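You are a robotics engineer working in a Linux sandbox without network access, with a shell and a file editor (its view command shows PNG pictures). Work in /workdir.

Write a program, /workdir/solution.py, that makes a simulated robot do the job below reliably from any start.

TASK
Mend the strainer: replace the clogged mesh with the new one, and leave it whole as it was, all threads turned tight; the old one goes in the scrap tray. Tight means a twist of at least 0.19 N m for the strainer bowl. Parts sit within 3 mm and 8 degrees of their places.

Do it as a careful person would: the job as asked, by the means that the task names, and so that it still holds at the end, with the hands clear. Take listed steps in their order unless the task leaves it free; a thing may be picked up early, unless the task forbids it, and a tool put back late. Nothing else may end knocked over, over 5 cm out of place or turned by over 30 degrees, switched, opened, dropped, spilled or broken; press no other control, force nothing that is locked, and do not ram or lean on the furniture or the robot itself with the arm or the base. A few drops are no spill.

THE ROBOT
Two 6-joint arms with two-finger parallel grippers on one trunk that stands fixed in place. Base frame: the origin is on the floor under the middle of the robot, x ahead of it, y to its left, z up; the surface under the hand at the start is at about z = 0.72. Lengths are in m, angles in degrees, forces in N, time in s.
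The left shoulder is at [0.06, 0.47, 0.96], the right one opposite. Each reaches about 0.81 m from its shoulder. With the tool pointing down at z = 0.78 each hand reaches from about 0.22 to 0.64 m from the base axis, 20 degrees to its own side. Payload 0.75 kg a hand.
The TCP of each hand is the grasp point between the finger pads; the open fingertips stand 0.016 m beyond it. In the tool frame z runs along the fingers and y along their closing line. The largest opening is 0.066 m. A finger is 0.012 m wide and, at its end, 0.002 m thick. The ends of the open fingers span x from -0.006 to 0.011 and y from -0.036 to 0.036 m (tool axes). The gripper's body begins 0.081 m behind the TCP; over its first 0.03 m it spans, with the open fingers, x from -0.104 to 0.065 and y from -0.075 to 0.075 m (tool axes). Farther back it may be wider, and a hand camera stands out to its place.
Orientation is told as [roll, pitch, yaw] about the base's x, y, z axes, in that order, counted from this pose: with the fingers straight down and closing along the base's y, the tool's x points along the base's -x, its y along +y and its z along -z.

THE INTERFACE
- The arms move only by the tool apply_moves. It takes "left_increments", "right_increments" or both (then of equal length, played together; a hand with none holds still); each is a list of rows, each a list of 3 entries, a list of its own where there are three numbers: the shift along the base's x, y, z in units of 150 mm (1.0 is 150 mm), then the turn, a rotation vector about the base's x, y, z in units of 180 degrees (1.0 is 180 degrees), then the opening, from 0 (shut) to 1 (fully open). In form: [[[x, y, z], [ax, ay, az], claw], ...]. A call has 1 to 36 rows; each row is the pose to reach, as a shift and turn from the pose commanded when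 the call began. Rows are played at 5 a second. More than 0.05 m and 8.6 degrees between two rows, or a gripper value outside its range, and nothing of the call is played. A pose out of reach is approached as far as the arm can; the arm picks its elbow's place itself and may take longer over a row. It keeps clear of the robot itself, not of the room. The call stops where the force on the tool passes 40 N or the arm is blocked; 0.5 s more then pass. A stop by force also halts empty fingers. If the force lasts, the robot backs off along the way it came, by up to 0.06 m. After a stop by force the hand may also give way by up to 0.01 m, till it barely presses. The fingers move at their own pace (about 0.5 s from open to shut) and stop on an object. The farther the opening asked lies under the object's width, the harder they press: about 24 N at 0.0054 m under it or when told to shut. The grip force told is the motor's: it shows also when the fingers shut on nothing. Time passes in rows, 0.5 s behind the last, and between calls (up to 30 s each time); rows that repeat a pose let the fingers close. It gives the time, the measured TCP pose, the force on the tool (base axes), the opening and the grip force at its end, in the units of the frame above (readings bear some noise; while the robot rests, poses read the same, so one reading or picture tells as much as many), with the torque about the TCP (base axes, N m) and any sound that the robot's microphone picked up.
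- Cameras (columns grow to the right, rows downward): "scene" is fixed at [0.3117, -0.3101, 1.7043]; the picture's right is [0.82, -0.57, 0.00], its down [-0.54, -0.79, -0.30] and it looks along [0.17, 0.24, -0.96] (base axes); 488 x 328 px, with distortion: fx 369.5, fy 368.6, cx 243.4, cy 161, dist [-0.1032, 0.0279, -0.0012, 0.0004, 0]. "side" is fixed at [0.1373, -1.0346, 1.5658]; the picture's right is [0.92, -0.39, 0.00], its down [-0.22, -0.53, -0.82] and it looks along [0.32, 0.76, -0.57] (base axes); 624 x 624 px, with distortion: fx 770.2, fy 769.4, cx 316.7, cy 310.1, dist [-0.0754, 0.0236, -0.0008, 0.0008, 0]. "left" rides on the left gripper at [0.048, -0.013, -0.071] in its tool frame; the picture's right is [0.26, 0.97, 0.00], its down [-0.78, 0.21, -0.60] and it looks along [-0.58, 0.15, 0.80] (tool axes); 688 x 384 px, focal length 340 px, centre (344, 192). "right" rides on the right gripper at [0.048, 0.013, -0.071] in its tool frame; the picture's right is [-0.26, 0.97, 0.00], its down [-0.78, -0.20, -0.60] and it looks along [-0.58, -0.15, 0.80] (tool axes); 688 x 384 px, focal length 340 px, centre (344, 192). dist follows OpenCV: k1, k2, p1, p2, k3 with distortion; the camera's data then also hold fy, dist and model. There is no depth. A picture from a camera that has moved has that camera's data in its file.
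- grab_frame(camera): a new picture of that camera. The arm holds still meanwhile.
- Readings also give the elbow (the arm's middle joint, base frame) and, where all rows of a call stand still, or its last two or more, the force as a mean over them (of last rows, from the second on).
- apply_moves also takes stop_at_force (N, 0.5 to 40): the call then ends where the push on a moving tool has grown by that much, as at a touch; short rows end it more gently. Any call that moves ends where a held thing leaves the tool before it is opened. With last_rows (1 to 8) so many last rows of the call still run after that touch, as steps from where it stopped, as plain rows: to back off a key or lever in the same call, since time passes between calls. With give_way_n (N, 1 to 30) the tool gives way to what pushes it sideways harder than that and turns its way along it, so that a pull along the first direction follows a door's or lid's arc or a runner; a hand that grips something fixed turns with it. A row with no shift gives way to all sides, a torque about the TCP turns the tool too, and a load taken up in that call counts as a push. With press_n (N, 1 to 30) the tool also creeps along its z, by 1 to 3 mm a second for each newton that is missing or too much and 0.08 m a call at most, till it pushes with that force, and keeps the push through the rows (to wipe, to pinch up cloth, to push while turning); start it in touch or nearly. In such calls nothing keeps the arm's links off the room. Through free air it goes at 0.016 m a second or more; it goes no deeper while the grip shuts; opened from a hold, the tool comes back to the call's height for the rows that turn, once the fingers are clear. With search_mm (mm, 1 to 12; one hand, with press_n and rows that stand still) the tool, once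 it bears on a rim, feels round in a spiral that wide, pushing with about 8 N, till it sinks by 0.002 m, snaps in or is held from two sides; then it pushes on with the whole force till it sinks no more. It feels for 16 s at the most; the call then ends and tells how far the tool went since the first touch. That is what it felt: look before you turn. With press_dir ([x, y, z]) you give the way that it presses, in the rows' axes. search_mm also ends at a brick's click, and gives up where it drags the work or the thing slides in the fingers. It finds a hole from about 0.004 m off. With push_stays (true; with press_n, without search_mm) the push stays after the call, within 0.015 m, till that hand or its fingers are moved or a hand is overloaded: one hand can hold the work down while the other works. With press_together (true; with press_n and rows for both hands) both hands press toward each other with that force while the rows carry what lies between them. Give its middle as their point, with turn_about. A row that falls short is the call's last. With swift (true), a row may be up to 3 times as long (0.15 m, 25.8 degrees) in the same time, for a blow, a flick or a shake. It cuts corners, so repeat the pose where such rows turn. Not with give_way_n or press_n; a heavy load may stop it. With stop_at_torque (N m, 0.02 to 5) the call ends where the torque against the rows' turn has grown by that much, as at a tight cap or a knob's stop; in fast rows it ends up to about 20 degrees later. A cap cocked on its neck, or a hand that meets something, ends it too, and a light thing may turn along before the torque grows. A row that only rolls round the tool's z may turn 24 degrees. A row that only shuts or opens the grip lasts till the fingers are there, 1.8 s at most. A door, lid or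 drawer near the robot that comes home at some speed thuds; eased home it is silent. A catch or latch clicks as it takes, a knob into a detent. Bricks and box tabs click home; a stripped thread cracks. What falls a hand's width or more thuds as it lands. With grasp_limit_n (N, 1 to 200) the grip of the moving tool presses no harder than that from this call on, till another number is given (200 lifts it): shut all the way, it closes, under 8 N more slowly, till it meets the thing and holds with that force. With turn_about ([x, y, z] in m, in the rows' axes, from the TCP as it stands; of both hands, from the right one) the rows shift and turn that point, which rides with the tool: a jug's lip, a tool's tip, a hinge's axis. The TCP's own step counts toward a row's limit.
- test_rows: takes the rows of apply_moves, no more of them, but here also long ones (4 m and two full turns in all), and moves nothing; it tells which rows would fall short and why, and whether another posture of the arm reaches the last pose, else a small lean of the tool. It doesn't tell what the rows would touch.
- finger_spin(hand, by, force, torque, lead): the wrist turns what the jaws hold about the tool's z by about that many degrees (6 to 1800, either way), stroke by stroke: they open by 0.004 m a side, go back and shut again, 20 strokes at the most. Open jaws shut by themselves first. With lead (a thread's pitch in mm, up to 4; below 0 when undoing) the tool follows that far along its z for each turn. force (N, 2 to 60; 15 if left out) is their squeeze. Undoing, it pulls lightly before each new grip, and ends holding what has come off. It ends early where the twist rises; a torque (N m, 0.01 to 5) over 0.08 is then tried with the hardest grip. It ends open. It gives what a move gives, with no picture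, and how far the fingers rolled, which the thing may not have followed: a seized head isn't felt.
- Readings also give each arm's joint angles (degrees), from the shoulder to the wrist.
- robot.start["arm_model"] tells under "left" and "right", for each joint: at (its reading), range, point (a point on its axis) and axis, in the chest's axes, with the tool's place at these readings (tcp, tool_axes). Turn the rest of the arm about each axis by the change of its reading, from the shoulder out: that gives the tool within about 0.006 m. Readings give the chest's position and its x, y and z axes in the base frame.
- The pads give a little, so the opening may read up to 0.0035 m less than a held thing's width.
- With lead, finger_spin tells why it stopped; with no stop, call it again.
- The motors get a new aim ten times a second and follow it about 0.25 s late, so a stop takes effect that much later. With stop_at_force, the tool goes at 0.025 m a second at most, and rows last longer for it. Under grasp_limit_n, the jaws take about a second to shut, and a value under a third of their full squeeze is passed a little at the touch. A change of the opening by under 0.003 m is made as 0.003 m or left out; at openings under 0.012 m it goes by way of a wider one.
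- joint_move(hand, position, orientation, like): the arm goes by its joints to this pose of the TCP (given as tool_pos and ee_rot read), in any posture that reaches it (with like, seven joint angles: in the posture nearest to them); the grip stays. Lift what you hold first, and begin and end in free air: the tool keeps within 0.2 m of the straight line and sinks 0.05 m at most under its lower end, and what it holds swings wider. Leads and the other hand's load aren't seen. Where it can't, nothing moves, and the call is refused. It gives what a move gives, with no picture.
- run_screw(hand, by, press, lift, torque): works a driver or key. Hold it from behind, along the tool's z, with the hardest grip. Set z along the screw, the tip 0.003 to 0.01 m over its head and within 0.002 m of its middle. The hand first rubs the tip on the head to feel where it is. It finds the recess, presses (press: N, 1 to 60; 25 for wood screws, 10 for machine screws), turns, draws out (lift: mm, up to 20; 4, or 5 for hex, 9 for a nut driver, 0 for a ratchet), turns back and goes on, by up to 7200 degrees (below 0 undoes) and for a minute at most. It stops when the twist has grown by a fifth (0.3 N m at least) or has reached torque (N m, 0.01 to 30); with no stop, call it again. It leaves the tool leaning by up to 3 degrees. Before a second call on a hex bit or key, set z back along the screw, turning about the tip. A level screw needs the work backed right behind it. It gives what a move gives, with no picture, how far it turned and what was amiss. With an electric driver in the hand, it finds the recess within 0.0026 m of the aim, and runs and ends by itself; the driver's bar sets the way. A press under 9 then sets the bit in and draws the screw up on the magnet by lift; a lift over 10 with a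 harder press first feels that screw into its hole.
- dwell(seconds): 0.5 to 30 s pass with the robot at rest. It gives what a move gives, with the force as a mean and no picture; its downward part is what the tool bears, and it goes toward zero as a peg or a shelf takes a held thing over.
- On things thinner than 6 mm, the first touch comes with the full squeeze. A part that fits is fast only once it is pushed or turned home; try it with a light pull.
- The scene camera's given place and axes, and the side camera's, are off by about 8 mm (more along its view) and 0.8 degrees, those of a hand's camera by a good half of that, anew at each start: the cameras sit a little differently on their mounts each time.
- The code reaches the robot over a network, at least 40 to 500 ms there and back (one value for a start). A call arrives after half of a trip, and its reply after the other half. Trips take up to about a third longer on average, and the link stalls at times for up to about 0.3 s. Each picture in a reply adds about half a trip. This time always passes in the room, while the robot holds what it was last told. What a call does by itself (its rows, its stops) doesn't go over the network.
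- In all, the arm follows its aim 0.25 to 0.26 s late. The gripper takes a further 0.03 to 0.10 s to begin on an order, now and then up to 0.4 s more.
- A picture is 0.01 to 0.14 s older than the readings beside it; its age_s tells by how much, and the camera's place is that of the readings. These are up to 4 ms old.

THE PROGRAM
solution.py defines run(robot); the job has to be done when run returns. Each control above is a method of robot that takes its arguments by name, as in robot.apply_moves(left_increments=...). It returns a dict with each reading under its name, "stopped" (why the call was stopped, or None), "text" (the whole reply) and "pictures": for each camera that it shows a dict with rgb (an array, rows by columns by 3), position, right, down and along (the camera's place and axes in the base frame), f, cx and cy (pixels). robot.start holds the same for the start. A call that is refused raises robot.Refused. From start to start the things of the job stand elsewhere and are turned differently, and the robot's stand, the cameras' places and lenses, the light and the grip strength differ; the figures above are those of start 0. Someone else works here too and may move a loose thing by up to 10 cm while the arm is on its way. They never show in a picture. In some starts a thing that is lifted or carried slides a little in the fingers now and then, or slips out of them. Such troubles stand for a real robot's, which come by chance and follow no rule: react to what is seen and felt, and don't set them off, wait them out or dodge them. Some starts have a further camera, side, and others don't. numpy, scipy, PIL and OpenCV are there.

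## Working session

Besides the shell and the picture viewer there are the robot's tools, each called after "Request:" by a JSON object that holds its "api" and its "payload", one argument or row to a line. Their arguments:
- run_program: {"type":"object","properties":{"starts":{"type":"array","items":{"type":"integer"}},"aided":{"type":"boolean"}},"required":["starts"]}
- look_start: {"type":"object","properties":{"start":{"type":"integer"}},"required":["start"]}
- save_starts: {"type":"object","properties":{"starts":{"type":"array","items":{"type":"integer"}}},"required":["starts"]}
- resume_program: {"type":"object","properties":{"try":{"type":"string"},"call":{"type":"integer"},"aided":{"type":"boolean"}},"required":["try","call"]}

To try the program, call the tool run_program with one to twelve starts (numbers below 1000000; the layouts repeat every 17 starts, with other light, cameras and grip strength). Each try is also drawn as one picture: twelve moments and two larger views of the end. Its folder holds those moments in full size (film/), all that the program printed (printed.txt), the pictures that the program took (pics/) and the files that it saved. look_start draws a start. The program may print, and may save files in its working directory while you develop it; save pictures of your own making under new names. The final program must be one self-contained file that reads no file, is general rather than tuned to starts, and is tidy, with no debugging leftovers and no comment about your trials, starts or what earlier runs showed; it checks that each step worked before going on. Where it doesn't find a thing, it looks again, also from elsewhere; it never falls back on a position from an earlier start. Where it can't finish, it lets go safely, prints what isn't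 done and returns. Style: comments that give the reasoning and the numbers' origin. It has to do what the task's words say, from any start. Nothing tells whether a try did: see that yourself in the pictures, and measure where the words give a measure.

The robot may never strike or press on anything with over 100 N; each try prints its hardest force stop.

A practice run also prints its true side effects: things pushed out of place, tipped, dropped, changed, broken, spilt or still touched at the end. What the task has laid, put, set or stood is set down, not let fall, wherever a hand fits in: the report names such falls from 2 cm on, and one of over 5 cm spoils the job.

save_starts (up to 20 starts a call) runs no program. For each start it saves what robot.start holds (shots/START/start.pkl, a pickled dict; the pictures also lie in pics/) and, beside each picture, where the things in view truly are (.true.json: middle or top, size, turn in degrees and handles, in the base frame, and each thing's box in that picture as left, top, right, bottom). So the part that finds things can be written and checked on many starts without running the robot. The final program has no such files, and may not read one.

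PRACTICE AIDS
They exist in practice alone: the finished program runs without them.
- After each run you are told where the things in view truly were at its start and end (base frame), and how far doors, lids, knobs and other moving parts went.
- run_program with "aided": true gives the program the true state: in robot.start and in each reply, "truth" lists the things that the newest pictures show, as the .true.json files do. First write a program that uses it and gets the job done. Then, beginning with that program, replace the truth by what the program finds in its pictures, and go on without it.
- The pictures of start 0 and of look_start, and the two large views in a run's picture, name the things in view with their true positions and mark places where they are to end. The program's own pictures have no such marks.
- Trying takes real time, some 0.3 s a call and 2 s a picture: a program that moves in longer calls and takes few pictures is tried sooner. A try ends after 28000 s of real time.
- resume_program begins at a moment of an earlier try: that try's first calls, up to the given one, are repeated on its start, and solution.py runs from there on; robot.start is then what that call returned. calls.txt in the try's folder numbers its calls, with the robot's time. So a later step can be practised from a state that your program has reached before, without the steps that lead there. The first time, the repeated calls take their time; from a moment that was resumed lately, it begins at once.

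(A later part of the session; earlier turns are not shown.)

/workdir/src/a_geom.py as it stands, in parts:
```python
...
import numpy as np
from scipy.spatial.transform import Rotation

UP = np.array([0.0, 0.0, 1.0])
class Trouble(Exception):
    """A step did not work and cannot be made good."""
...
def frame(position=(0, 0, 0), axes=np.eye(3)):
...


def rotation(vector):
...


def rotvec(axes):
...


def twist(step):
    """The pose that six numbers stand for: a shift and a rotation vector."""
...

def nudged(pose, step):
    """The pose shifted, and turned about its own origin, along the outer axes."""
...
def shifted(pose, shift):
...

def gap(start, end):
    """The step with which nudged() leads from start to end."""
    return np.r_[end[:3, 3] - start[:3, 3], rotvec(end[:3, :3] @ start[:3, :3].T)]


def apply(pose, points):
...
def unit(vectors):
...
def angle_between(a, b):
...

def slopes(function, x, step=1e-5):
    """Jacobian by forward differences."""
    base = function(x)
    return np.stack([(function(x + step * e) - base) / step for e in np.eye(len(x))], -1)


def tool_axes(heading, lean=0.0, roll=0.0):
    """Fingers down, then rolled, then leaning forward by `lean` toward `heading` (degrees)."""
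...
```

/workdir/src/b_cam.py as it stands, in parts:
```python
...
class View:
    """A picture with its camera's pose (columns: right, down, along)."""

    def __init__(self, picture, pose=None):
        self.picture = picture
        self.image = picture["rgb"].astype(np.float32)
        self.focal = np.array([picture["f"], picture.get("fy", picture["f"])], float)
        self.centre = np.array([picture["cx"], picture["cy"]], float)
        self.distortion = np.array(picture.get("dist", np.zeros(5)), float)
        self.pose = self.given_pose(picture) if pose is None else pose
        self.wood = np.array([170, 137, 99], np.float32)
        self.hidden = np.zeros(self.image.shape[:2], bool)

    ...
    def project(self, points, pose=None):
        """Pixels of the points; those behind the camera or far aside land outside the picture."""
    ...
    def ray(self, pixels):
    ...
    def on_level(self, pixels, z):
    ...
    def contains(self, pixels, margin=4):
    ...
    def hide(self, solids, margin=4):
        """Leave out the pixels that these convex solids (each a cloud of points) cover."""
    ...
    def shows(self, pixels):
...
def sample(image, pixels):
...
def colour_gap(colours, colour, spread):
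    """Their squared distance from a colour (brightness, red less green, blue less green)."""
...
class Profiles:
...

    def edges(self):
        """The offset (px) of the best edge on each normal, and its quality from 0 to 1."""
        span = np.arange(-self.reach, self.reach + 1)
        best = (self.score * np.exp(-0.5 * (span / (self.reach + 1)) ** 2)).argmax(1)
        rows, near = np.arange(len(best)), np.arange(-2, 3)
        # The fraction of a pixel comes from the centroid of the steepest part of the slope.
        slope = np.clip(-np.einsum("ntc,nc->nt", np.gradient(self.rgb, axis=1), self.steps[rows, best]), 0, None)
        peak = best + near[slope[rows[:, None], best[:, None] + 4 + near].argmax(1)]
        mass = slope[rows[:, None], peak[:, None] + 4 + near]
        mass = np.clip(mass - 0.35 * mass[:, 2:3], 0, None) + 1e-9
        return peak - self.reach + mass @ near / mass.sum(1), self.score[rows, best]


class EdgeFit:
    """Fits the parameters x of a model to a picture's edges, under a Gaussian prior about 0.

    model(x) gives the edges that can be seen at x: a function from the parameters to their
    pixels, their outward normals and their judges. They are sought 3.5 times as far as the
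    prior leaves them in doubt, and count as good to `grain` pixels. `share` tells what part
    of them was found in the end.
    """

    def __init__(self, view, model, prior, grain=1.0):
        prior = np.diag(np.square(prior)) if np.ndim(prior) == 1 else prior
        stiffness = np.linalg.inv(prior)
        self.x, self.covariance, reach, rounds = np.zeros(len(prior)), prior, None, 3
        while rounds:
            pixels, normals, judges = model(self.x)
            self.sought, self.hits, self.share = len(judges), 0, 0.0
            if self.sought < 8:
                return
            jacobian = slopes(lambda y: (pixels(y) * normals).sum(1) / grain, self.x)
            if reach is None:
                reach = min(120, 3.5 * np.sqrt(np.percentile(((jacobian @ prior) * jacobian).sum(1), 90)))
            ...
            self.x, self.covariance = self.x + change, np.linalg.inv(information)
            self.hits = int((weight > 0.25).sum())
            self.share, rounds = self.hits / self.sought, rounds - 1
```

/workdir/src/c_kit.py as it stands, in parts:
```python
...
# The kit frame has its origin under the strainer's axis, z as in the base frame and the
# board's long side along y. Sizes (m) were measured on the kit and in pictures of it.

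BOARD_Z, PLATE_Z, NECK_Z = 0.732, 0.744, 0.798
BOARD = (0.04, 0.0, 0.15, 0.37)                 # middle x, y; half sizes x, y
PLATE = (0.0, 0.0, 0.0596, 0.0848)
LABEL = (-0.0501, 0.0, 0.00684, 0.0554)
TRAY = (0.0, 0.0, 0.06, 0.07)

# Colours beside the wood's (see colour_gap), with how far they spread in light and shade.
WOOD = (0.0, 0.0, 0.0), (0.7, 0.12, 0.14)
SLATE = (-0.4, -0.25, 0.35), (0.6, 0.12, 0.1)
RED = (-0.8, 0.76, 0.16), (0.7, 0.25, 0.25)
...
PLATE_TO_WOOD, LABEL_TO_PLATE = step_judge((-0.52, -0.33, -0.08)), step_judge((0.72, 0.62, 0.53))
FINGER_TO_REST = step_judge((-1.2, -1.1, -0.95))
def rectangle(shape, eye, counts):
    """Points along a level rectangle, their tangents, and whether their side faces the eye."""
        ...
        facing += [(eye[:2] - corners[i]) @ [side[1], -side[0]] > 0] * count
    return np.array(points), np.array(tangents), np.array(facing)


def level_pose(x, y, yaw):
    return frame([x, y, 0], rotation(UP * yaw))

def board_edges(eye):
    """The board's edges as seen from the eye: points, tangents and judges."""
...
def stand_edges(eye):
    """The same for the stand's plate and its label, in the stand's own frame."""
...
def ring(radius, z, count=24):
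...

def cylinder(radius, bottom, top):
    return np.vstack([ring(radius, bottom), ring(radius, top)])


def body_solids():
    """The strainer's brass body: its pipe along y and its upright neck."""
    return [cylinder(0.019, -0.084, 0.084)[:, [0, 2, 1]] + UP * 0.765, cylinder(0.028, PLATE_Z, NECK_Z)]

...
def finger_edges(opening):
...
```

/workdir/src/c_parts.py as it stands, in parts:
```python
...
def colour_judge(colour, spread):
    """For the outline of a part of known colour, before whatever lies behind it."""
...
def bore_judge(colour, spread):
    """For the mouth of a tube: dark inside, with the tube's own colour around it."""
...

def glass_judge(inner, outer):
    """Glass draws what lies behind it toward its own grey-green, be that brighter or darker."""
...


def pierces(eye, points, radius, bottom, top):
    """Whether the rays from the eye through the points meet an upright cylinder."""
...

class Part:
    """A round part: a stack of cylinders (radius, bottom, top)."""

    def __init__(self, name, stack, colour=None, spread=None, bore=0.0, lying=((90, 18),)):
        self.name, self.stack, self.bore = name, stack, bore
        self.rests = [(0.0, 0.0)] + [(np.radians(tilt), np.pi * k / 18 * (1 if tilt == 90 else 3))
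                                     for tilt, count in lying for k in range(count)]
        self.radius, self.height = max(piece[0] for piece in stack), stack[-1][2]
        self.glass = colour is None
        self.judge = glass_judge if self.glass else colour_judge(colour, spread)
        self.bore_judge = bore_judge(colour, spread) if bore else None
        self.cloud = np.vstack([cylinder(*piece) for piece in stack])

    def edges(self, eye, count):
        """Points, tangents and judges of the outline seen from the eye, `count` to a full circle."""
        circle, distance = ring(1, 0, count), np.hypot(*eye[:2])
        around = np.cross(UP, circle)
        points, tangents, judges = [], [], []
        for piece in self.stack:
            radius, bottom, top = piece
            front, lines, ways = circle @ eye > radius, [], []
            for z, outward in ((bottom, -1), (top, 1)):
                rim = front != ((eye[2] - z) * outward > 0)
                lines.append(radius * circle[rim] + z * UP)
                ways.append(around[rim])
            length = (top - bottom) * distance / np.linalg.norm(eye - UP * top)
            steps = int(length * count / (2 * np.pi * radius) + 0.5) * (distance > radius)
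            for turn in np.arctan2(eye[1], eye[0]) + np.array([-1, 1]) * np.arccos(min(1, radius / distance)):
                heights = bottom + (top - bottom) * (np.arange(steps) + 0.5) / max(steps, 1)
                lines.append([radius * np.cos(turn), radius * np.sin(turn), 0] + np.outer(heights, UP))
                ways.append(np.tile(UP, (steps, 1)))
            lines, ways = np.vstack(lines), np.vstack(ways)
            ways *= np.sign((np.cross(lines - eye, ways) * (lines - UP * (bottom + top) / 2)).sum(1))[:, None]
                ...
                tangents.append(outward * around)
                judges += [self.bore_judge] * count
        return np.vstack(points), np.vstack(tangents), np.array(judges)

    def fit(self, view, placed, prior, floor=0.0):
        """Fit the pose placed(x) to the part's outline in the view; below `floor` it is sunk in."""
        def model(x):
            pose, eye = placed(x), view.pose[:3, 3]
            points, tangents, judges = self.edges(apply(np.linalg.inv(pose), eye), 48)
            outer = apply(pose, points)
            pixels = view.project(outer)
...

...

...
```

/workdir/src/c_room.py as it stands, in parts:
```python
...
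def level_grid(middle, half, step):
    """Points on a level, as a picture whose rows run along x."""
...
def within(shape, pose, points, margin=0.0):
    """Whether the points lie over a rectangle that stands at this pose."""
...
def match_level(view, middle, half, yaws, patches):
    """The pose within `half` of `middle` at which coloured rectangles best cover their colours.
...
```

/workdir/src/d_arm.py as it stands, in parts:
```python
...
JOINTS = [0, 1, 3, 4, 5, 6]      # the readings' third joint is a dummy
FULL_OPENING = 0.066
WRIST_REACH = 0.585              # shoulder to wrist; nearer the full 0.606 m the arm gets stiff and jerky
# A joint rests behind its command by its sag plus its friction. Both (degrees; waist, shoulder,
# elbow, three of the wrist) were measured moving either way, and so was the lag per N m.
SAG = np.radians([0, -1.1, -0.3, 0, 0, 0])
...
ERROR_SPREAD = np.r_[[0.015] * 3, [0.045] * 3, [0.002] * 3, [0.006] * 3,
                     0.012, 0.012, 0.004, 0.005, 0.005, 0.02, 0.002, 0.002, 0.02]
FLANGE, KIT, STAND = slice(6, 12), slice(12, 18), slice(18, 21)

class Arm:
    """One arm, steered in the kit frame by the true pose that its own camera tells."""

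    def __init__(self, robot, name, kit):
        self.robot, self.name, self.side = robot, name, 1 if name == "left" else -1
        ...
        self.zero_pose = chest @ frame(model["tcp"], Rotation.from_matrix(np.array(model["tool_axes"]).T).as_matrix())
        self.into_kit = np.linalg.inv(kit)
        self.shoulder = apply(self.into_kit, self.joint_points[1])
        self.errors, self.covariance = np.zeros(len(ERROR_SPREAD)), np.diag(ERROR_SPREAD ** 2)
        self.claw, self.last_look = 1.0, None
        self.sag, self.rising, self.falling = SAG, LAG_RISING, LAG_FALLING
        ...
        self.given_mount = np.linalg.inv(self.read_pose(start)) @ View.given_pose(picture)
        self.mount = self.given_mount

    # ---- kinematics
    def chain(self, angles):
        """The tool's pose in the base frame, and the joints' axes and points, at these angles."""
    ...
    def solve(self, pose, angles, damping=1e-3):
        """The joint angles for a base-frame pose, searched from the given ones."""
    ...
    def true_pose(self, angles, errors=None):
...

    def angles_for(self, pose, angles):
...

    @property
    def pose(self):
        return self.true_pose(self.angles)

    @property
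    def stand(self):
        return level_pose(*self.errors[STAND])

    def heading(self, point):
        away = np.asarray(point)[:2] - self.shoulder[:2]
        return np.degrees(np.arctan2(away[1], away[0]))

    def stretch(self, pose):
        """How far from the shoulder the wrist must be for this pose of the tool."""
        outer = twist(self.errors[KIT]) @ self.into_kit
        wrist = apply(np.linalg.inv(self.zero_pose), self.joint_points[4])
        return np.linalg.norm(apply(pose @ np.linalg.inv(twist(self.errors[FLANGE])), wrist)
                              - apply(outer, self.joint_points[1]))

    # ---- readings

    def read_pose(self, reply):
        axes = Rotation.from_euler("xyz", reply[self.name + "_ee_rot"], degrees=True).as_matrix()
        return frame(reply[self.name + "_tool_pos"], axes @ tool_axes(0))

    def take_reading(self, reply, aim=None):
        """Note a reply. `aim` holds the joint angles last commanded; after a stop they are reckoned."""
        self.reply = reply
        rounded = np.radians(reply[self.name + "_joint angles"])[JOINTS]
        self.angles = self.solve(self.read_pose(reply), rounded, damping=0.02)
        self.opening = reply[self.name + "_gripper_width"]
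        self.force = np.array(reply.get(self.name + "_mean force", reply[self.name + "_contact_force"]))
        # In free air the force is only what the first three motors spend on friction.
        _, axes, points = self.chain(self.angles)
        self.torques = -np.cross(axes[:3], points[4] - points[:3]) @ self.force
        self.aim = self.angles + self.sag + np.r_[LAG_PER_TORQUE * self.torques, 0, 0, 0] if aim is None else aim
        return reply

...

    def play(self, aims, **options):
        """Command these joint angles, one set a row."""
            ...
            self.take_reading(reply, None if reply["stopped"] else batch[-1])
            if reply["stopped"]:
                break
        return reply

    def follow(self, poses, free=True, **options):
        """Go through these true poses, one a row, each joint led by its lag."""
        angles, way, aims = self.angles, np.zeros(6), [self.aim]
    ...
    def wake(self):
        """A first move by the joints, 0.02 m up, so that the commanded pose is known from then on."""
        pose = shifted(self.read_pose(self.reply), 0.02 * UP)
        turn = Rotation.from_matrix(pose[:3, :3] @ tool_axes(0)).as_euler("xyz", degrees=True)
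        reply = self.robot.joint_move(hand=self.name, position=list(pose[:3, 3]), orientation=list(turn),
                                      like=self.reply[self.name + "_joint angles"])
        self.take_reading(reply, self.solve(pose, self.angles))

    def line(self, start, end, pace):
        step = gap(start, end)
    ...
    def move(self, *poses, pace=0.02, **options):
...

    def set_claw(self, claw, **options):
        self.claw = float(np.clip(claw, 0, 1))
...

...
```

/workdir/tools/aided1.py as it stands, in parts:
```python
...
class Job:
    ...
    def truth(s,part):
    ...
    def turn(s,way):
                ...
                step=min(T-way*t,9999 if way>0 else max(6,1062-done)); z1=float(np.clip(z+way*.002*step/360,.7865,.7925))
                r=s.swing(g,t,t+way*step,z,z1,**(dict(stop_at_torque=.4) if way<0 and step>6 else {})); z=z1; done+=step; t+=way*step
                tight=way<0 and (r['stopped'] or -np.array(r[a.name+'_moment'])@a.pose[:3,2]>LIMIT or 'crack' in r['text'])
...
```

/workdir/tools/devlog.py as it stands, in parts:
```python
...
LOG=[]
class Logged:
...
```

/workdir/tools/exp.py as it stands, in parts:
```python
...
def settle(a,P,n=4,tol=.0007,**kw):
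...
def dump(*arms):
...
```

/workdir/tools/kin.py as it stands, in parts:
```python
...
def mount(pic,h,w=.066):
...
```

View /workdir/view/m.png

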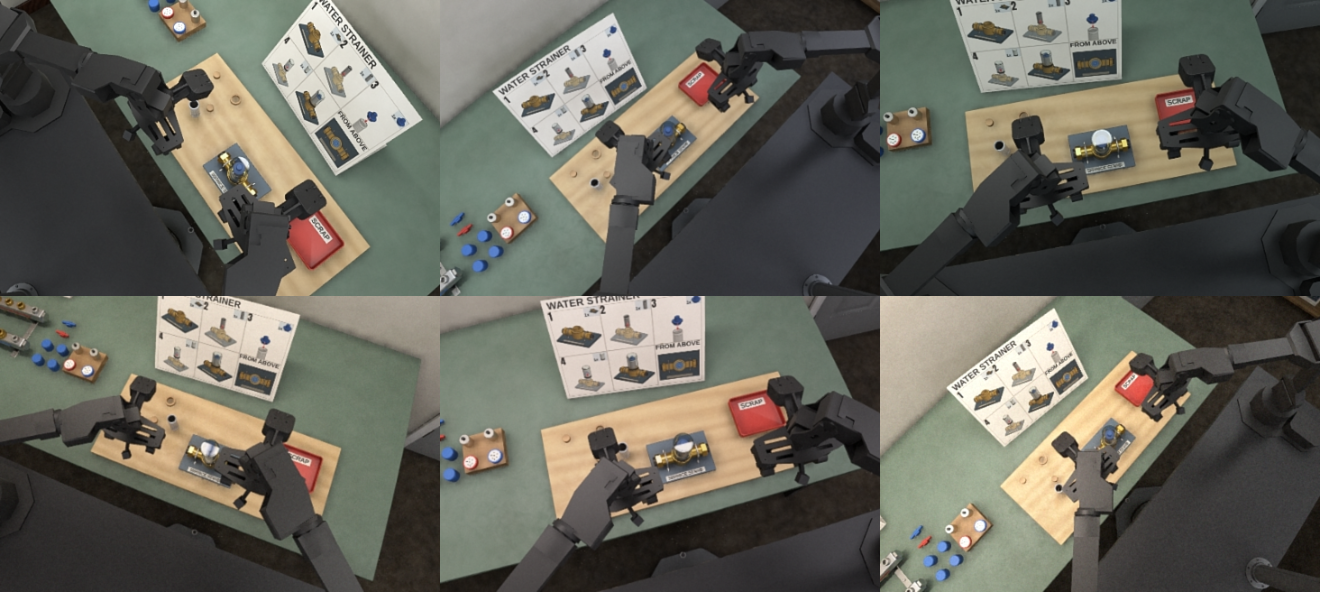

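```bash
cd /workdir; python3 - <<'E'
s=open('src/b_cam.py').read()
s=s.replace("np.array([170, 137, 99], np.float32)","wood").replace("def __init__(self, picture, pose=None):","def __init__(self, picture, pose=None, wood=np.float32([180, 150, 112])):")
s=s.replace('''            self.sought, self.hits, self.share = len(judges), 0, 0.0
            if self.sought < 8:
''','''            self.normals, self.judges, self.good = normals, judges, np.zeros(len(judges), bool)
            if len(judges) < 8:
''').replace('''            self.hits = int((weight > 0.25).sum())
            self.share, rounds = self.hits / self.sought, rounds - 1
''','''            self.good, rounds = weight > 0.25, rounds - 1
''').replace('''`share` tells what part
    of them was found in the end.''','''`good` tells which
    of them were found in the end.''')
open('src/b_cam.py','w').write(s)

s=open('src/c_kit.py').read()
s=s.replace("BOARD_Z, PLATE_Z, NECK_Z = 0.732, 0.744, 0.798","TABLE_Z, BOARD_Z, PLATE_Z, NECK_Z = 0.72, 0.732, 0.744, 0.798\nTRAY_Z, TRAY_RIM_Z = 0.736, 0.757")
s=s.replace("TRAY = (0.0, 0.0, 0.06, 0.07)\n","TRAY = (0.0, 0.0, 0.06, 0.07)\nTABLE = (0.035, -0.03, 0.185, 0.49)             # from its front edge to the card and the next kit\n")
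s=s.replace('''def cylinder(radius, bottom, top):
    return np.vstack([ring(radius, bottom), ring(radius, top)])
''','''def cylinder(radius, bottom, top):
    return np.vstack([ring(radius, z) for z in np.linspace(bottom, top, int((top - bottom) / 0.015) + 2)])


def box(*spans):
    return np.stack(np.meshgrid(*spans), -1).reshape(-1, 3)
''')
s=s.replace('''    return np.array(points), np.array(tangents)



def finger_solids''','''    return np.array(points), np.array(tangents)


def finger_solids''')
s=s.rstrip()+'''


def hand_solids(opening):
    """The fingers, the gripper's body as the robot's data give it, and the camera's housing."""
    return finger_solids(opening) + [box((-0.104, 0.065), (-0.075, 0.075), (-0.2, -0.081)),
                                     box((0.03, 0.068), (-0.03, 0.03), (-0.09, -0.059))]


'''
open('src/c_kit.py','w').write(s)
s=open('src/a_geom.py').read()
s=s.replace("from scipy.spatial.transform","from scipy.spatial import ConvexHull\nfrom scipy.spatial.transform")
s=s.replace('''def gap(start''','''def turned(pose, vector, pivot):
    """The pose turned by a rotation vector about a point."""
    return frame(pivot, rotation(vector)) @ shifted(pose, -pivot)


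def gap(start''')
s=s.replace('''def slopes(''','''def wrapped(degrees):
    return (degrees + 180) % 360 - 180


def slopes(''')
open('src/a_geom.py','w').write(s)

s=open('src/c_parts.py').read()
a=s.index('class Part:'); b=s.index('    def edges(self')
s=s[:a]+'''class Part:
    """A round part: its shape, its look, how it is held and where it sits in the strainer.

    stack: its cylinders (radius, bottom, top). holds: (height of the pads, width) when it stands
    and when it lies. seat: the height of its foot when it is in, and as it begins to enter.
    tilts: the angles at which it can lie.
    """

    def __init__(self, name, stack, holds, seat, colour=None, bore=0.0, tilts=(90,)):
        self.name, self.stack, self.holds, self.bore = name, stack, holds, bore
        self.seat, self.rim = seat
        self.radius, self.height = max(piece[0] for piece in stack), stack[-1][2]
        self.cloud = np.vstack([cylinder(*piece) for piece in stack])
        self.judge = colour_judge(*colour) if colour else glass_judge
        self.bore_judge = bore_judge(*colour) if bore else None
        # A plain cylinder looks the same end for end, but its length calls for finer steps.
        self.rests = [(0, 0)] + [(tilt, yaw) for tilt in tilts
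                                 for yaw in (range(0, 180, 10) if len(stack) == 1 else range(0, 360, 30))]

    def middle(self, pose):
        return apply(pose, UP * self.height / 2)

    def posed(self, middle, tilt, yaw):
        axes = rotation(UP * np.radians(yaw)) @ rotation([0, np.radians(tilt), 0])
        return frame(middle - axes[:, 2] * self.height / 2, axes)

    def resting(self, spot, tilt, yaw):
        """The pose in which it touches the ground, with its middle over this spot of it."""
        pose = self.posed(spot, tilt, yaw)
        return shifted(pose, UP * (spot[2] - apply(pose, self.cloud)[:, 2].min()))

'''+s[b:]
a=s.index('    def fit(self')
s=s[:a]+'''    def fit(self, view, placed, prior, floor=0.0, held=False):
        """Fit the pose placed(x) to the part's outline in the view; below `floor` it is sunk in."""
        eye = view.pose[:3, 3]

        def model(x):
            pose = placed(x)
            points, tangents, judges = self.edges(apply(np.linalg.inv(pose), eye), 48, held)
            outer = apply(pose, points)
            pixels = view.project(outer)
            # What is nearer to the camera than 0.065 m stands in front of the fingers.
            near = (np.linalg.norm(outer - eye, axis=1) < 0.065) | (judges == daylight_judge)
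            seen = (view.shows(pixels) | near & view.contains(pixels)) & (outer[:, 2] > floor)
            normals = view.normals(outer, tangents @ pose[:3, :3].T)
            return lambda y: view.project(apply(placed(y), points[seen])), normals[seen], judges[seen]

        # Facets and chamfers make an outline unsure by 0.3 mm, which nearby is more than a pixel.
        top = apply(placed(np.zeros(len(prior))), UP * self.height)
        fit = EdgeFit(view, model, prior, max(1.0, 0.0003 * view.focal[0] / np.linalg.norm(top - eye)))
        fit.pose = placed(fit.x)
        # The merit is the share of the outline found. Its worst side counts extra, since a
        # corner or a strip of something else matches on two sides only.
        whole = len(self.edges(apply(np.linalg.inv(fit.pose), eye), 48)[0])
        sides = [fit.good[side].mean() for side in ring(1, 0, 8)[:, :2] @ fit.normals.T > 0.7 if side.sum() > 4]
        fit.merit = 0.7 * fit.good.sum() / max(len(fit.good), (0.4 if held else 0.6) * whole) + 0.3 * min(sides, default=0)
        return fit

    def track(self, view, pose, doubt, floor=0.0):
        """Fit the part near a pose at which it rests; `doubt` holds the spread across and in height."""
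        lies, middle = abs(pose[2, 2]) < 0.9, self.middle(pose)
        return self.fit(view, lambda x: shifted(turned(pose, lies * (x[3] * pose[:3, 1] + x[4] * UP), middle), x[:3]),
                        [doubt[0], doubt[0], doubt[1], 0.06, 0.15], floor)

    def right_way_round(self, view, pose):
        """The bowl's outline is the same end for end, but its foot wears a dark collar."""
        if self.judge is not glass_judge:
            return pose
        eye = apply(np.linalg.inv(pose), view.pose[:3, 3])
        front = ring(self.radius, 0)[np.argsort(-ring(1, 0) @ eye)[:5]]
        pixels = view.project(apply(pose, [front + UP * 0.006, front + UP * (self.height - 0.006)]))
        foot, top = np.median(view.colours(sample(view.image, pixels))[..., 1], 1)
        foot_seen, top_seen = view.shows(pixels).all(1)
        swap = top < foot - 0.4 if foot_seen and top_seen else top < -1.2 if top_seen else foot_seen and foot > -0.9
        return turned(pose, np.pi * pose[:3, 1], self.middle(pose)) if swap else pose

    def search(self, view, ground):
        """The best fit of the part anywhere in the view, standing or lying on ground(), or None."""
        answers = {judge: view.answers(judge) for judge in (self.judge, self.bore_judge) if judge}
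        # The outline is worked out once for a cell of 32 px, and slid over it in steps of 4 px.
        shifts = np.stack(np.meshgrid(*[np.arange(-14, 16, 4)] * 2), -1).reshape(-1, 1, 2)
        cells = np.stack(np.meshgrid(*[np.arange(16, size, 32) for size in view.hidden.shape[::-1]]), -1).reshape(-1, 2)
        cells = cells[(view.ray(cells)[:, 2] < -0.4) & view.shows(cells + shifts).any(0)]
        guesses = []
        for tilt, yaw in self.rests:
            rise = self.middle(self.resting(np.zeros(3), tilt, yaw))[2]
            spots = view.on_level(cells, BOARD_Z + rise)
            on_table = within(TABLE, np.eye(4), spots)
            for cell, level in zip(cells[on_table], ground(spots[on_table]) + rise):
                pose = self.posed(view.on_level(cell, level), tilt, yaw)
                points, tangents, judges = self.edges(apply(np.linalg.inv(pose), view.pose[:3, 3]), 24)
                normals = view.normals(apply(pose, points), tangents @ pose[:3, :3].T)
                way = np.round(np.arctan2(normals[:, 1], normals[:, 0]) * 8 / np.pi).astype(int) % 16
                pixels = view.project(apply(pose, points)) + shifts
                shown = view.shows(pixels)
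                x, y = np.where(shown[..., None], pixels.round(), 0).astype(int).transpose(2, 0, 1)
                found = sum(answer[way, y, x] * (judges == judge) for judge, answer in answers.items())
                score = (found * shown).sum(1) / np.maximum(shown.sum(1), 0.7 * len(points))
                guesses.append((score.max(), view.on_level(cell + shifts[score.argmax(), 0], level), tilt, yaw))
        fits = []
        for score, middle, tilt, yaw in sorted(guesses, key=lambda guess: -guess[0])[:16]:
            fit = self.track(view, self.resting(np.r_[middle[:2], ground(middle)], tilt, yaw), (0.003, 0.002))
            fit.merit, fit.pose = (2 * fit.merit + score) / 3, self.right_way_round(view, fit.pose)
            fits.append(fit)
        return max(fits, key=lambda fit: fit.merit, default=None)


MESH = dict(stack=((0.0144, 0.0, 0.0658),), holds=((0.034, 0.0277),) * 2, seat=(0.782, NECK_Z), bore=0.0118)
OLD_MESH = Part("clogged mesh", colour=((-0.8, 0.3, -0.15), (0.5, 0.18, 0.25)), **MESH)
NEW_MESH = Part("new mesh", colour=((-0.25, -0.13, 0.24), (0.55, 0.08, 0.1)), **MESH)
# The plug is held by its knob, and by its flange when it lies.
PLUG = Part("plug", ((0.0115, 0.0, 0.0087), (0.0159, 0.0087, 0.0108), (0.007, 0.0108, 0.025)),
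            ((0.022, 0.0136), (0.0098, 0.031)), (0.840, 0.848), ((-0.6, -0.55, 0.74), (0.6, 0.2, 0.2)), tilts=(58, 122))
# The bowl's seat is where it rests on its thread; three turns of 2 mm take it down from there.
BOWL = Part("bowl", ((0.0245, 0.0, 0.0884),), ((0.052, 0.0482),) * 2, (0.7925, NECK_Z))
PITCH, BOWL_TIGHT_Z = 0.002, 0.7865


'''
s=s.replace("def edges(self, eye, count):","def edges(self, eye, count, held=False):")
s=s.replace('''                judges += [self.bore_judge] * count
''','''                judges += [self.bore_judge] * count
                if held:
                    # The far mouth, seen through the near one, tells where a held tube points.
                    far = self.bore * circle + (self.height - z) * UP
                    through = pierces(eye, far, 0.9 * self.bore, z, z)
                    points.append(far[through])
                    tangents.append(outward * around[through])
                    judges += [daylight_judge] * through.sum()
''')
s=s.replace('''def glass_judge''','''def daylight_judge(inner, outer):
    """For an opening at the far end of a dark bore."""
    brighter = np.clip((inner - outer).mean(-1) - 0.15, 0, None)
    return (outer[..., 1] < -0.6) * brighter / (brighter + 0.15)


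def glass_judge''')
open('src/c_parts.py','w').write(s)

s=open('src/c_room.py').read()
s+='''class Bench:
    """What is known of the things on the table, in the kit frame."""

    def __init__(self):
        self.stand, self.tray = np.eye(4), None
        # The loose parts as last seen; a part in the hand is not among them.
        self.poses = {OLD_MESH: frame(UP * OLD_MESH.seat), PLUG: frame(UP * PLUG.seat), BOWL: frame(UP * BOWL_TIGHT_Z)}
        self.spots = level_grid(np.r_[BOARD[:2], BOARD_Z], BOARD[2:], 0.002)
        self.bare = np.zeros(self.spots.shape[:2], bool)

    def axis(self, z):
        return self.stand[:3, 3] + z * UP

    def on_strainer(self, part):
        pose = self.poses.get(part)
        return pose is not None and np.linalg.norm((pose - self.stand)[:2, 3]) < 0.015 and pose[2, 2] > 0.9

    def move_stand(self, stand):
        for part in filter(self.on_strainer, list(self.poses)):
            self.poses[part] = shifted(self.poses[part], (stand - self.stand)[:3, 3])
        self.stand = stand

    def ground(self, points):
        """The height of what lies under the points."""
        in_tray = self.tray is not None and within(TRAY, self.tray, points)
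        return np.select([within(PLATE, self.stand, points), in_tray, within(BOARD, np.eye(4), points)],
                         [PLATE_Z, TRAY_Z, BOARD_Z], TABLE_Z)

    def solids(self, without=None):
        return ([apply(self.stand, solid) for solid in body_solids()]
                + [apply(pose, part.cloud) for part, pose in self.poses.items() if part is not without])

    def obstacles(self, without=None):
        """Points on all that a hand or its load could run into, the card behind the board included."""
        card = level_grid([0.22, 0, 0.95], (0, 0.2), 0.02).reshape(-1, 3)
        rims = [(PLATE, self.stand, PLATE_Z)] + [(TRAY, self.tray, TRAY_RIM_Z)] * (self.tray is not None)
        return np.vstack(self.solids(without) + [card] + [
            apply(pose, np.c_[rectangle(shape, UP, (24, 30))[0], np.full(108, z)]) for shape, pose, z in rims])

    def headroom(self, solids, margin, without=None):
        """A function of the hand's pose: how far it must rise for the solids to clear all things."""
        cloud, corners = self.obstacles(without), np.vstack(solids)
        hulls = [np.unique(ConvexHull(solid).equations.round(5), axis=0) for solid in solids]

        def rise(pose):
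            low = apply(pose, corners)
            need = (self.ground(low) - low[:, 2]).max()
            near = cloud[np.linalg.norm((cloud - pose[:3, 3])[:, :2], axis=1) < 0.25] - pose[:3, 3]
            for planes in hulls:
                # A point is inside the hull for the rises between those at which it crosses its faces.
                normals = planes[:, :3] @ pose[:3, :3].T
                upward = normals[:, 2] > -1e-6
                crossing = (near @ normals.T + planes[:, 3] - margin) / np.where(upward, normals[:, 2] + 2e-6, normals[:, 2])
                enters, leaves = crossing[:, upward].max(1), crossing[:, ~upward].min(1)
                need = leaves[enters < leaves].max(initial=need)
            return need
        return rise

    def note_bare_wood(self, view):
        """Mark the spots that show plain wood: of its colour, and without the outline of a peg."""
        pixels = view.project(self.spots)
        colours = view.colours(sample(cv2.GaussianBlur(view.image, (0, 0), 1.0), pixels))
        rough = cv2.morphologyEx(colours, cv2.MORPH_GRADIENT, np.ones((3, 3))).max(2) > 0.2
        self.bare |= view.shows(pixels) & (colour_gap(colours, *WOOD) < 2) & ~rough

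    def free_spots(self, part, near, radius):
        """Spots on the board with room for a part of this radius, the best first."""
        room = 0.002 * cv2.distanceTransform(np.pad(self.bare, 1).astype(np.uint8), cv2.DIST_L2, 5)[1:-1, 1:-1]
        spots, room = self.spots[::8, ::8].reshape(-1, 3), room[::8, ::8].ravel()
        apart = np.linalg.norm(spots[:, None, :2] - self.obstacles(part)[:, :2], axis=2).min(1)
        free = (room > radius + 0.008) & (apart > radius + 0.015) & (self.ground(spots) == BOARD_Z)
        # Best is a short way, with elbow room, and not by the front edge, where things would roll off.
        cost = (np.linalg.norm((spots - near)[:, :2], axis=1) + 2 * np.clip(radius + 0.04 - apart, 0, None)
                + np.clip(-spots[:, 0], 0, None))
        return list(spots[free][np.argsort(cost[free])][:40])


'''
open('src/c_room.py','w').write(s)

s=open('src/d_arm.py').read()
s=s.replace("def __init__(self, robot, name, kit):","def __init__(self, robot, name):")
s=s.replace('''        self.into_kit = np.linalg.inv(kit)
        self.shoulder = apply(self.into_kit, self.joint_points[1])
''','''        self.into_kit = np.eye(4)
''')
s=s.replace("self.claw, self.last_look = 1.0, None","self.claw, self.last_look, self.astray = 1.0, None, True")
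s=s.replace('''        self.mount = self.given_mount
''','''        self.mount, self.mount_share, self.wood = self.given_mount, 0.0, View(picture).wood
        self.find_mount(picture)
''')
s=s.replace("0.012, 0.012, 0.004,","0.014, 0.014, 0.004,")
s=s.replace('''FULL_OPENING = 0.066
''','''FULL_OPENING = 0.066
# The joints' ranges less a few degrees; the wrist's bend also keeps 15 degrees from straight.
LOWEST, HIGHEST = np.radians([-170, -100, 6, -168, 15, -168]), np.radians([170, 66, 170, 168, 122, 168])
''')
a=s.index('    @property\n    def stand'); b=s.index('    # ---- readings')
s=s[:a]+'''    @property
    def shoulder(self):
        return apply(twist(self.errors[KIT]) @ self.into_kit, self.joint_points[1])

    def heading(self, point):
        away = (point - self.shoulder)[:2]
        return np.degrees(np.arctan2(away[1], away[0]))

    def roll(self, pose):
        """How far the hand is turned about the upright, counted from its heading."""
        return wrapped(np.degrees(np.arctan2(-pose[0, 1], pose[1, 1])) - self.heading(self.wrist(pose)))

    def wrist(self, pose):
        return apply(pose @ np.linalg.inv(self.zero_pose @ twist(self.errors[FLANGE])), self.joint_points[4])

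    def stretch(self, pose):
        return np.linalg.norm(self.wrist(pose) - self.shoulder)

    def drawn_in(self, pose, reach=WRIST_REACH):
        """The pose, moved toward the shoulder as far as it takes to reach it."""
        while self.stretch(pose) > reach:
            pose = shifted(pose, 0.002 * unit((self.shoulder - self.wrist(pose)) * [1, 1, 0]))
        return pose

    def posture(self, pose):
        """The joint angles for a pose, with the elbow up and the wrist bent down."""
        heading = self.heading(self.wrist(pose)) - np.degrees(rotvec(self.into_kit[:3, :3])[2])
        return self.angles_for(pose, np.radians([-self.side * heading, 30, 50, 0, 90, self.side * self.roll(pose)]))

    def reaches(self, pose):
        if self.stretch(pose) > WRIST_REACH:
            return False
        angles = self.posture(pose)
        return ((LOWEST < angles) & (angles < HIGHEST)).all() and np.abs(gap(self.true_pose(angles), pose)).max() < 1e-3

'''+s[b:]
s=s.replace('''            if reply["stopped"]:
                break
        return reply

    def follow''','''            if reply["stopped"]:
                self.astray = True
                break
        return reply

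    def follow''')
s=s.replace('''        """A first move by the joints, 0.02 m up, so that the commanded pose is known from then on."""
        pose = shifted(self.read_pose(self.reply), 0.02 * UP)
''','''        """A move by the joints, 0.02 m up, after which the commanded pose is known again."""
        pose = self.chain(self.angles_for(self.drawn_in(shifted(self.pose, 0.02 * UP)), self.angles))[0]
''').replace('''        self.take_reading(reply, self.solve(pose, self.angles))
''','''        self.take_reading(reply, self.solve(pose, self.angles))
        self.astray = False
''')
a=s.index('    def set_claw')
s=s[:a]+'''    def settle(self, pose, **options):
        """Move, and again while friction leaves the hand more than 0.8 mm off."""
        for _ in range(4):
            reply = self.move(pose, pace=0.006, **options)
            if reply["stopped"] or np.linalg.norm(gap(pose, self.pose)[:3]) < 0.0008:
                break
        return reply

    def route(self, end, rise):
        """Poses from here to the end that keep rise(pose) at or under zero: up, over and down."""
        start, first, last = self.pose, self.angles, self.posture(end)
        length = np.linalg.norm((end - start)[:3, 3])
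        shares = np.linspace(0, 1, int(max(length / 0.012, np.abs(last - first)[3:].max() / 0.12)) + 2)
        # Between the ends the hand is turned as its joints would have it, which keeps them in range.
        poses = [self.drawn_in(frame((start + share * (end - start))[:3, 3], self.true_pose(first + share * (last - first))[:3, :3]),
                               LONGEST_REACH) for share in shares]
        levels = np.array([pose[2, 3] for pose in poses])
        heights = levels + np.clip([rise(pose) for pose in poses], 0, None)
        # No dips, and slopes of 45 degrees at most, since the arm rounds corners off.
        heights = np.minimum(np.maximum.accumulate(heights), np.maximum.accumulate(heights[::-1])[::-1])
        apart = np.abs(shares - shares[:, None]) * length
        heights = (heights - np.clip(apart - 0.015, 0, None)).max(1, where=heights > levels + 1e-4, initial=0).clip(levels)
        return [self.drawn_in(shifted(pose, UP * lift), LONGEST_REACH) for pose, lift in zip(poses, heights - levels)]

    def set_claw(self, claw):
        self.claw = claw
        return self.play([self.aim] * 3)

    # ---- seeing

    def picture(self):
        return self.robot.grab_frame(camera=self.name)["pictures"][self.name]

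    def find_mount(self, picture):
        """The camera's true place on the hand (up to 15 mm off), from the open fingers' outline."""
        view = View(picture, self.given_mount)
        points, tangents = finger_edges(self.opening)
        fit = EdgeFit(view, lambda x: (lambda y: view.project(points, nudged(view.pose, y)),
                                       view.normals(points, tangents, nudged(view.pose, x)),
                                       np.full(len(points), FINGER_TO_REST)), [0.005] * 6)
        if fit.good.mean() > self.mount_share:
            self.mount, self.mount_share = nudged(view.pose, fit.x), fit.good.mean()

    def doubt_kit(self, stand, board):
        """Stand and board lie loose: after a hand has worked on them they may have slid this far."""
        self.covariance[STAND, STAND] += np.diag([stand, stand, 15 * stand]) ** 2
        self.covariance[KIT, KIT] += np.diag([board, board, 0, 0, 0, 5 * board]) ** 2

    def fit_kit(self, view, covariance):
        """Fit the edges of board and stand; gives the fit, and the errors and their covariance after it."""
        effect = slopes(lambda e: np.r_[gap(view.pose, self.true_pose(self.angles, e) @ self.mount), e[STAND]],
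                        self.errors)
        prior = effect @ covariance @ effect.T
        board = board_edges(view.pose[:3, 3])
        stand = stand_edges(apply(np.linalg.inv(level_pose(*self.errors[STAND])), view.pose[:3, 3]))

        def outline(x):
            placed = level_pose(*(self.errors[STAND] + x[6:]))
            return (np.vstack([board[0], apply(placed, stand[0])]), np.vstack([board[1], stand[1] @ placed[:3, :3].T]),
                    nudged(view.pose, x))

        def model(x):
            seen = view.shows(view.project(*outline(x)[::2]))
            return (lambda y: view.project(*outline(y)[::2])[seen], view.normals(*outline(x))[seen],
                    np.r_[board[2], stand[2]][seen])

        fit = EdgeFit(view, model, prior)
        of_stand = (fit.judges == PLATE_TO_WOOD) | (fit.judges == LABEL_TO_PLATE)
        fit.stand_hits = fit.good[of_stand].sum()
        fit.sound = fit.good.sum() >= 12 and all(fit.good[kind].mean() > 0.6 for kind in (of_stand, ~of_stand) if kind.sum() > 20)
        gain = covariance @ effect.T @ np.linalg.inv(prior)
        return fit, self.errors + gain @ fit.x, covariance - gain @ (prior - fit.covariance) @ gain.T

    def look(self, solids):
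        """Take a picture, and correct the arm's errors by the edges of board and stand in it."""
        picture = self.picture()
        if self.last_look is None:
            self.find_mount(picture)
        else:
            # What the error model leaves (about 1 mm, 0.15 degrees) changes with the posture.
            moved = min(1.0, 0.2 + np.abs(self.angles - self.last_look).max() / 0.2)
            self.covariance[FLANGE, FLANGE] += moved * np.diag([0.001] * 3 + [0.0025] * 3) ** 2
        view = View(picture, self.pose @ self.mount, self.wood)
        fingers = lambda: [apply(self.pose, finger) for finger in finger_solids(self.opening)]
        view.hide(fingers() + solids)
        view.fit, errors, covariance = self.fit_kit(view, self.covariance)
        if not view.fit.sound and len(view.fit.good) > 50:
            # Enough is in view but does not fit: something has slid, so search more widely.
            view.fit, errors, covariance = self.fit_kit(view, self.covariance + np.diag(UPSET_SPREAD ** 2))
        if view.fit.sound:
            self.errors, self.covariance, self.last_look = errors, covariance, self.angles
            view.pose = self.pose @ self.mount
        pixels = view.project(level_grid(np.r_[BOARD[:2], BOARD_Z], BOARD[2:], 0.01))
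        rgb = sample(view.image, pixels)[view.shows(pixels)]
        rgb = rgb[colour_gap(view.colours(rgb), *WOOD) < 6]
        if len(rgb) > 30:
            view.wood = self.wood = np.median(rgb, 0)
        view.hide(fingers())
        return view


'''
s=s.replace('''WRIST_REACH = 0.585              # shoulder to wrist; nearer the full 0.606 m the arm gets stiff and jerky
''','''# Shoulder to wrist, for work and in passing; nearer the full 0.606 m the arm gets stiff and jerky.
WRIST_REACH, LONGEST_REACH = 0.585, 0.596
''')
s=s.replace("FLANGE, KIT, STAND =","UPSET_SPREAD = np.r_[[0.0] * 6, [0.003] * 3, [0.008] * 3, 0.005, 0.005, 0, 0, 0, 0.02, 0.015, 0.015, 0.15]\nFLANGE, KIT, STAND =")
open('src/d_arm.py','w').write(s)
E
cat > src/e_job.py <<'E'
# ---------------------------------------------------------------- the job

PAD = np.array([0.003, 0.0, 0.008])     # the middle of the finger pads, in the tool frame
# Rolled nearly half round, the hand carries its camera on the far side, so that the camera
# looks down on the work even where the fingers lean forward to gain reach.
FLIPPED = 160
ROLLS = (FLIPPED, 130, -FLIPPED, -130, 100, -100)
UPRIGHT_ROLLS = ROLLS + (65, -65, 30, -30, 0)
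LEANS = range(0, -49, -6)
SEEN, SURELY_SEEN = 0.45, 0.66          # a fit's merit where a part is expected, and anywhere else
# The thread runs free for about 1100 degrees; then the twist grows by 0.016 N m a degree. The
# wrist's reading of it wavers by 0.05 N m, and the bowl would roll out of the jaws at 0.75 N m.
FREE_TURN, UNDO_TURN, TIGHT_TWIST = 1040, 1300, 0.30


class Mishap(Exception):
    """Something did not go as planned, and the step has to begin afresh."""


def tilt_of(pose):
    return angle_between(pose[:3, 2], UP)


def grip_pose(height, lean):
    """The tool in a part's frame, with the pads at this height on its axis."""
    return frame(UP * height, tool_axes(0, lean)) @ frame(-PAD)


class Job:
    def __init__(self, robot):
        self.robot, self.bench = robot, Bench()
        self.arms = [Arm(robot, "right"), Arm(robot, "left")]
        self.arm = None                 # the arm at work; the other one rests at the side
        self.part = self.held = None    # the part in the hand, and its pose in the tool frame

    # ---- getting about

    def load(self):
        """The part in the hand, as solids in the tool frame."""
        return [apply(self.held, self.part.cloud)] if self.part else []

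    def check(self, reply):
        if self.part and self.arm.opening < self.width - 0.004:
            raise Mishap(f"the {self.part.name} slipped out of the fingers")
        if reply["stopped"]:
            raise Mishap(reply["stopped"])

    def travel(self, end):
        """Take the empty hand over everything to the end pose."""
        arm = self.arm
        headroom = self.bench.headroom(hand_solids(FULL_OPENING), 0.025)
        # It also stays over the height of a standing bowl, as things may have been moved unseen.
        path = arm.route(end, lambda pose: max(headroom(pose), BOARD_Z + BOWL.height + 0.04 - pose[2, 3]))
        if path[0][2, 3] > arm.pose[2, 3] + 0.005:
            self.check(arm.move(path[0], pace=0.012))
        if arm.astray:
            arm.wake()
        self.check(arm.move(*path[1:], end))

    def rest(self):
        if self.arm:
            arm = self.arm
            spot = arm.shoulder + arm.into_kit[:3, :3] @ [0.25, 0.03 * arm.side, 0.03]
            self.travel(frame(spot, tool_axes(arm.heading(spot) + FLIPPED * arm.side)))
        self.arm = None

    def use(self, arm):
        if arm is not self.arm:
            self.rest()
            self.arm = arm
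            arm.errors[STAND] = np.r_[self.bench.stand[:2, 3], rotvec(self.bench.stand[:3, :3])[2]]
            arm.doubt_kit(0.001, 0.001)

    def nearest_arms(self, point):
        return sorted(self.arms, key=lambda arm: np.linalg.norm(arm.shoulder - point))

    # ---- seeing

    def look(self):
        arm = self.arm
        view = arm.look(self.bench.solids() + [apply(arm.pose, solid) for solid in self.load()])
        self.bench.move_stand(level_pose(*arm.errors[STAND]))
        return view

    def survey(self, spot, arm=None, distance=0.28):
        """Look down on a spot, with the part of the picture that the fingers leave free."""
        self.use(arm or self.nearest_arms(spot)[0])
        arm = self.arm
        axes = tool_axes(arm.heading(spot) + FLIPPED * arm.side, -30)
        eye = spot - distance * axes @ unit(np.array([-0.38, 0, 1]))
        self.travel(arm.drawn_in(frame(eye, axes) @ frame(-arm.mount[:3, 3])))
        view = self.look()
        if view.fit.sound:
            self.bench.note_bare_wood(view)
        return view

    def surveys(self, near):
        """Views of a place, and then of all the table, the nearer places first."""
        yield self.survey(near)
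        spots = [np.array([x, y, BOARD_Z]) for x in (-0.07, 0.04, 0.15) for y in (-0.42, -0.27, -0.12, 0.12, 0.27, 0.4)]
        for spot in sorted(spots, key=lambda spot: np.linalg.norm(spot - near) + 0.2 * (spot[1] * near[1] < 0)):
            yield self.survey(spot)

    def find_kit(self):
        """Place the kit frame from a fixed camera, and set each arm's errors by a first look."""
        for self.arm in self.arms:
            self.arm.wake()
            spot = self.arm.shoulder + [0.25, 0.03 * self.arm.side, 0.03]
            self.check(self.arm.move(*self.arm.route(frame(spot, tool_axes(FLIPPED * self.arm.side)), lambda pose: 0)))
        self.arm = None
        for camera in sorted({"scene", "side"} & set(self.robot.start["pictures"])):
            view = View(self.robot.grab_frame(camera=camera)["pictures"][camera])
            kit, area = match_level(view, np.array([0.5, 0, BOARD_Z]), (0.25, 0.35), np.radians(np.arange(-44, 45, 2)),
                                    [(BOARD, WOOD, 1), (PLATE, SLATE, 1)])
            if area > 0.02:
                break
        else:
            raise Trouble("the kit's board is not to be seen")
        for arm in self.arms:
            arm.into_kit = np.linalg.inv(kit)
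        for arm in self.nearest_arms(np.zeros(3))[::-1]:
            views = (self.survey(np.array([x, 0.12 * arm.side, BOARD_Z]), arm, 0.32) for x in (0.03, -0.03, 0.09))
            if not any(view.fit.sound and view.fit.stand_hits > 25 for view in views):
                raise Trouble(f"the {arm.name} camera does not make out the strainer's stand")
            for x in (0.1, -0.02):
                view = self.survey(np.array([x, 0.2 * arm.side, BOARD_Z]), arm)
                if self.bench.tray is None:
                    self.see_tray(view)
                if NEW_MESH not in self.bench.poses:
                    self.search(NEW_MESH, view)

    def see_tray(self, view):
        """Look for the red tray: within 0.12 m of where it was, or else anywhere on the board."""
        old = self.bench.tray
        middle, half = (np.r_[BOARD[:2], 0], BOARD[2:]) if old is None else (old[:3, 3], (0.12, 0.12))
        view.hide([apply(self.arm.pose, solid) for solid in finger_solids(self.arm.opening) + self.load()])
        tray, area = match_level(view, middle + UP * 0.75, half, np.radians(np.arange(-90, 90, 6)), [(TRAY, RED, 1)])
        if area > 0.003:
            self.bench.tray = tray
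        return area > 0.003

    def track(self, part, view):
        """Whether the part is where it was thought to be; its pose is bettered if so."""
        pose, seated = self.bench.poses[part], self.bench.on_strainer(part)
        fit = part.track(view, pose, (0.002, 0.004) if seated else (0.005, 0.002), NECK_Z * seated)
        if fit.merit > SEEN:
            self.bench.poses[part] = fit.pose
        return fit.merit > SEEN

    def search(self, part, view):
        """Whether the part stands or lies anywhere in the view, off the strainer."""
        view.hide([apply(self.arm.pose, finger) for finger in finger_solids(self.arm.opening)]
                  + self.bench.solids(part) + [cylinder(0.017, NECK_Z, 0.865) + self.bench.axis(0)])
        fit = part.search(view, self.bench.ground)
        if fit and fit.merit > SURELY_SEEN:
            self.bench.poses[part] = fit.pose
        return fit and fit.merit > SURELY_SEEN

    def find(self, part, near):
        """Look for a part where it was, on the strainer and all over the table."""
        for view in self.surveys(np.r_[near[:2], BOARD_Z]):
            if part in self.bench.poses and self.track(part, view) or self.search(part, view):
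                return
            if self.may_sit(part) and view.shows(view.project(self.bench.axis(part.seat + part.height))):
                fit = part.track(view, frame(self.bench.axis(part.seat + 0.003)), (0.002, 0.005), NECK_Z)
                if fit.merit > SURELY_SEEN:
                    self.bench.poses[part] = fit.pose
                    return
        raise Trouble(f"the {part.name} is nowhere to be seen")

    def may_sit(self, part):
        """Whether the strainer is in a state to have this part on top."""
        others = [other for other in self.bench.poses if other is not part and self.bench.on_strainer(other)]
        return len(others) == {PLUG: 1, BOWL: 2}.get(part, 0)

    def feel(self, view):
        """Measure how the part lies in the fingers; returns how far its foot has slid."""
        part, pose = self.part, self.arm.pose
        before, pad = pose @ self.held, apply(pose, PAD)
        floor = NECK_Z * (np.linalg.norm((before - self.bench.stand)[:2, 3]) < 0.015)
        down = unit(UP - pose[2, 1] * pose[:3, 1])
        across = np.cross(pose[:3, 1], down)
        # The flat pads let it slide down, along them and turn about their closing line; the
        # other ways are only the camera's own error.
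        placed = lambda x: shifted(turned(before, x[3] * pose[:3, 1] + x[4] * across, pad),
                                   x[0] * down + x[1] * across + x[2] * pose[:3, 1])
        still = part.fit(view, placed, [0.002, 0.0015, 0.0004, 0.012, 0.004], floor, True)
        slid = part.fit(view, placed, [0.009, 0.003, 0.0004, 0.06, 0.004], floor, True)
        fit = slid if slid.merit > still.merit + 0.05 else still
        if fit.merit > 0.3:
            self.held = np.linalg.inv(pose) @ fit.pose
        return np.linalg.norm((pose @ self.held - before)[:3, 3])

    # ---- planning

    def fits(self, arm, tool, *rises):
        """Whether the arm can go straight down to this pose from the heights that `rises` ask for."""
        if arm.stretch(tool) > WRIST_REACH or rises[0](tool) > 0:
            return False
        return arm.reaches(tool) and arm.stretch(shifted(tool, UP * max(rises[1](tool), 0))) <= WRIST_REACH

    def stances(self, part, arm):
        """Ways to take a part: (cost, its pose, the grip's lean on it, the tilt to set it down at)."""
        pose = self.bench.poses[part]
        middle, tilt = part.middle(pose), tilt_of(pose)
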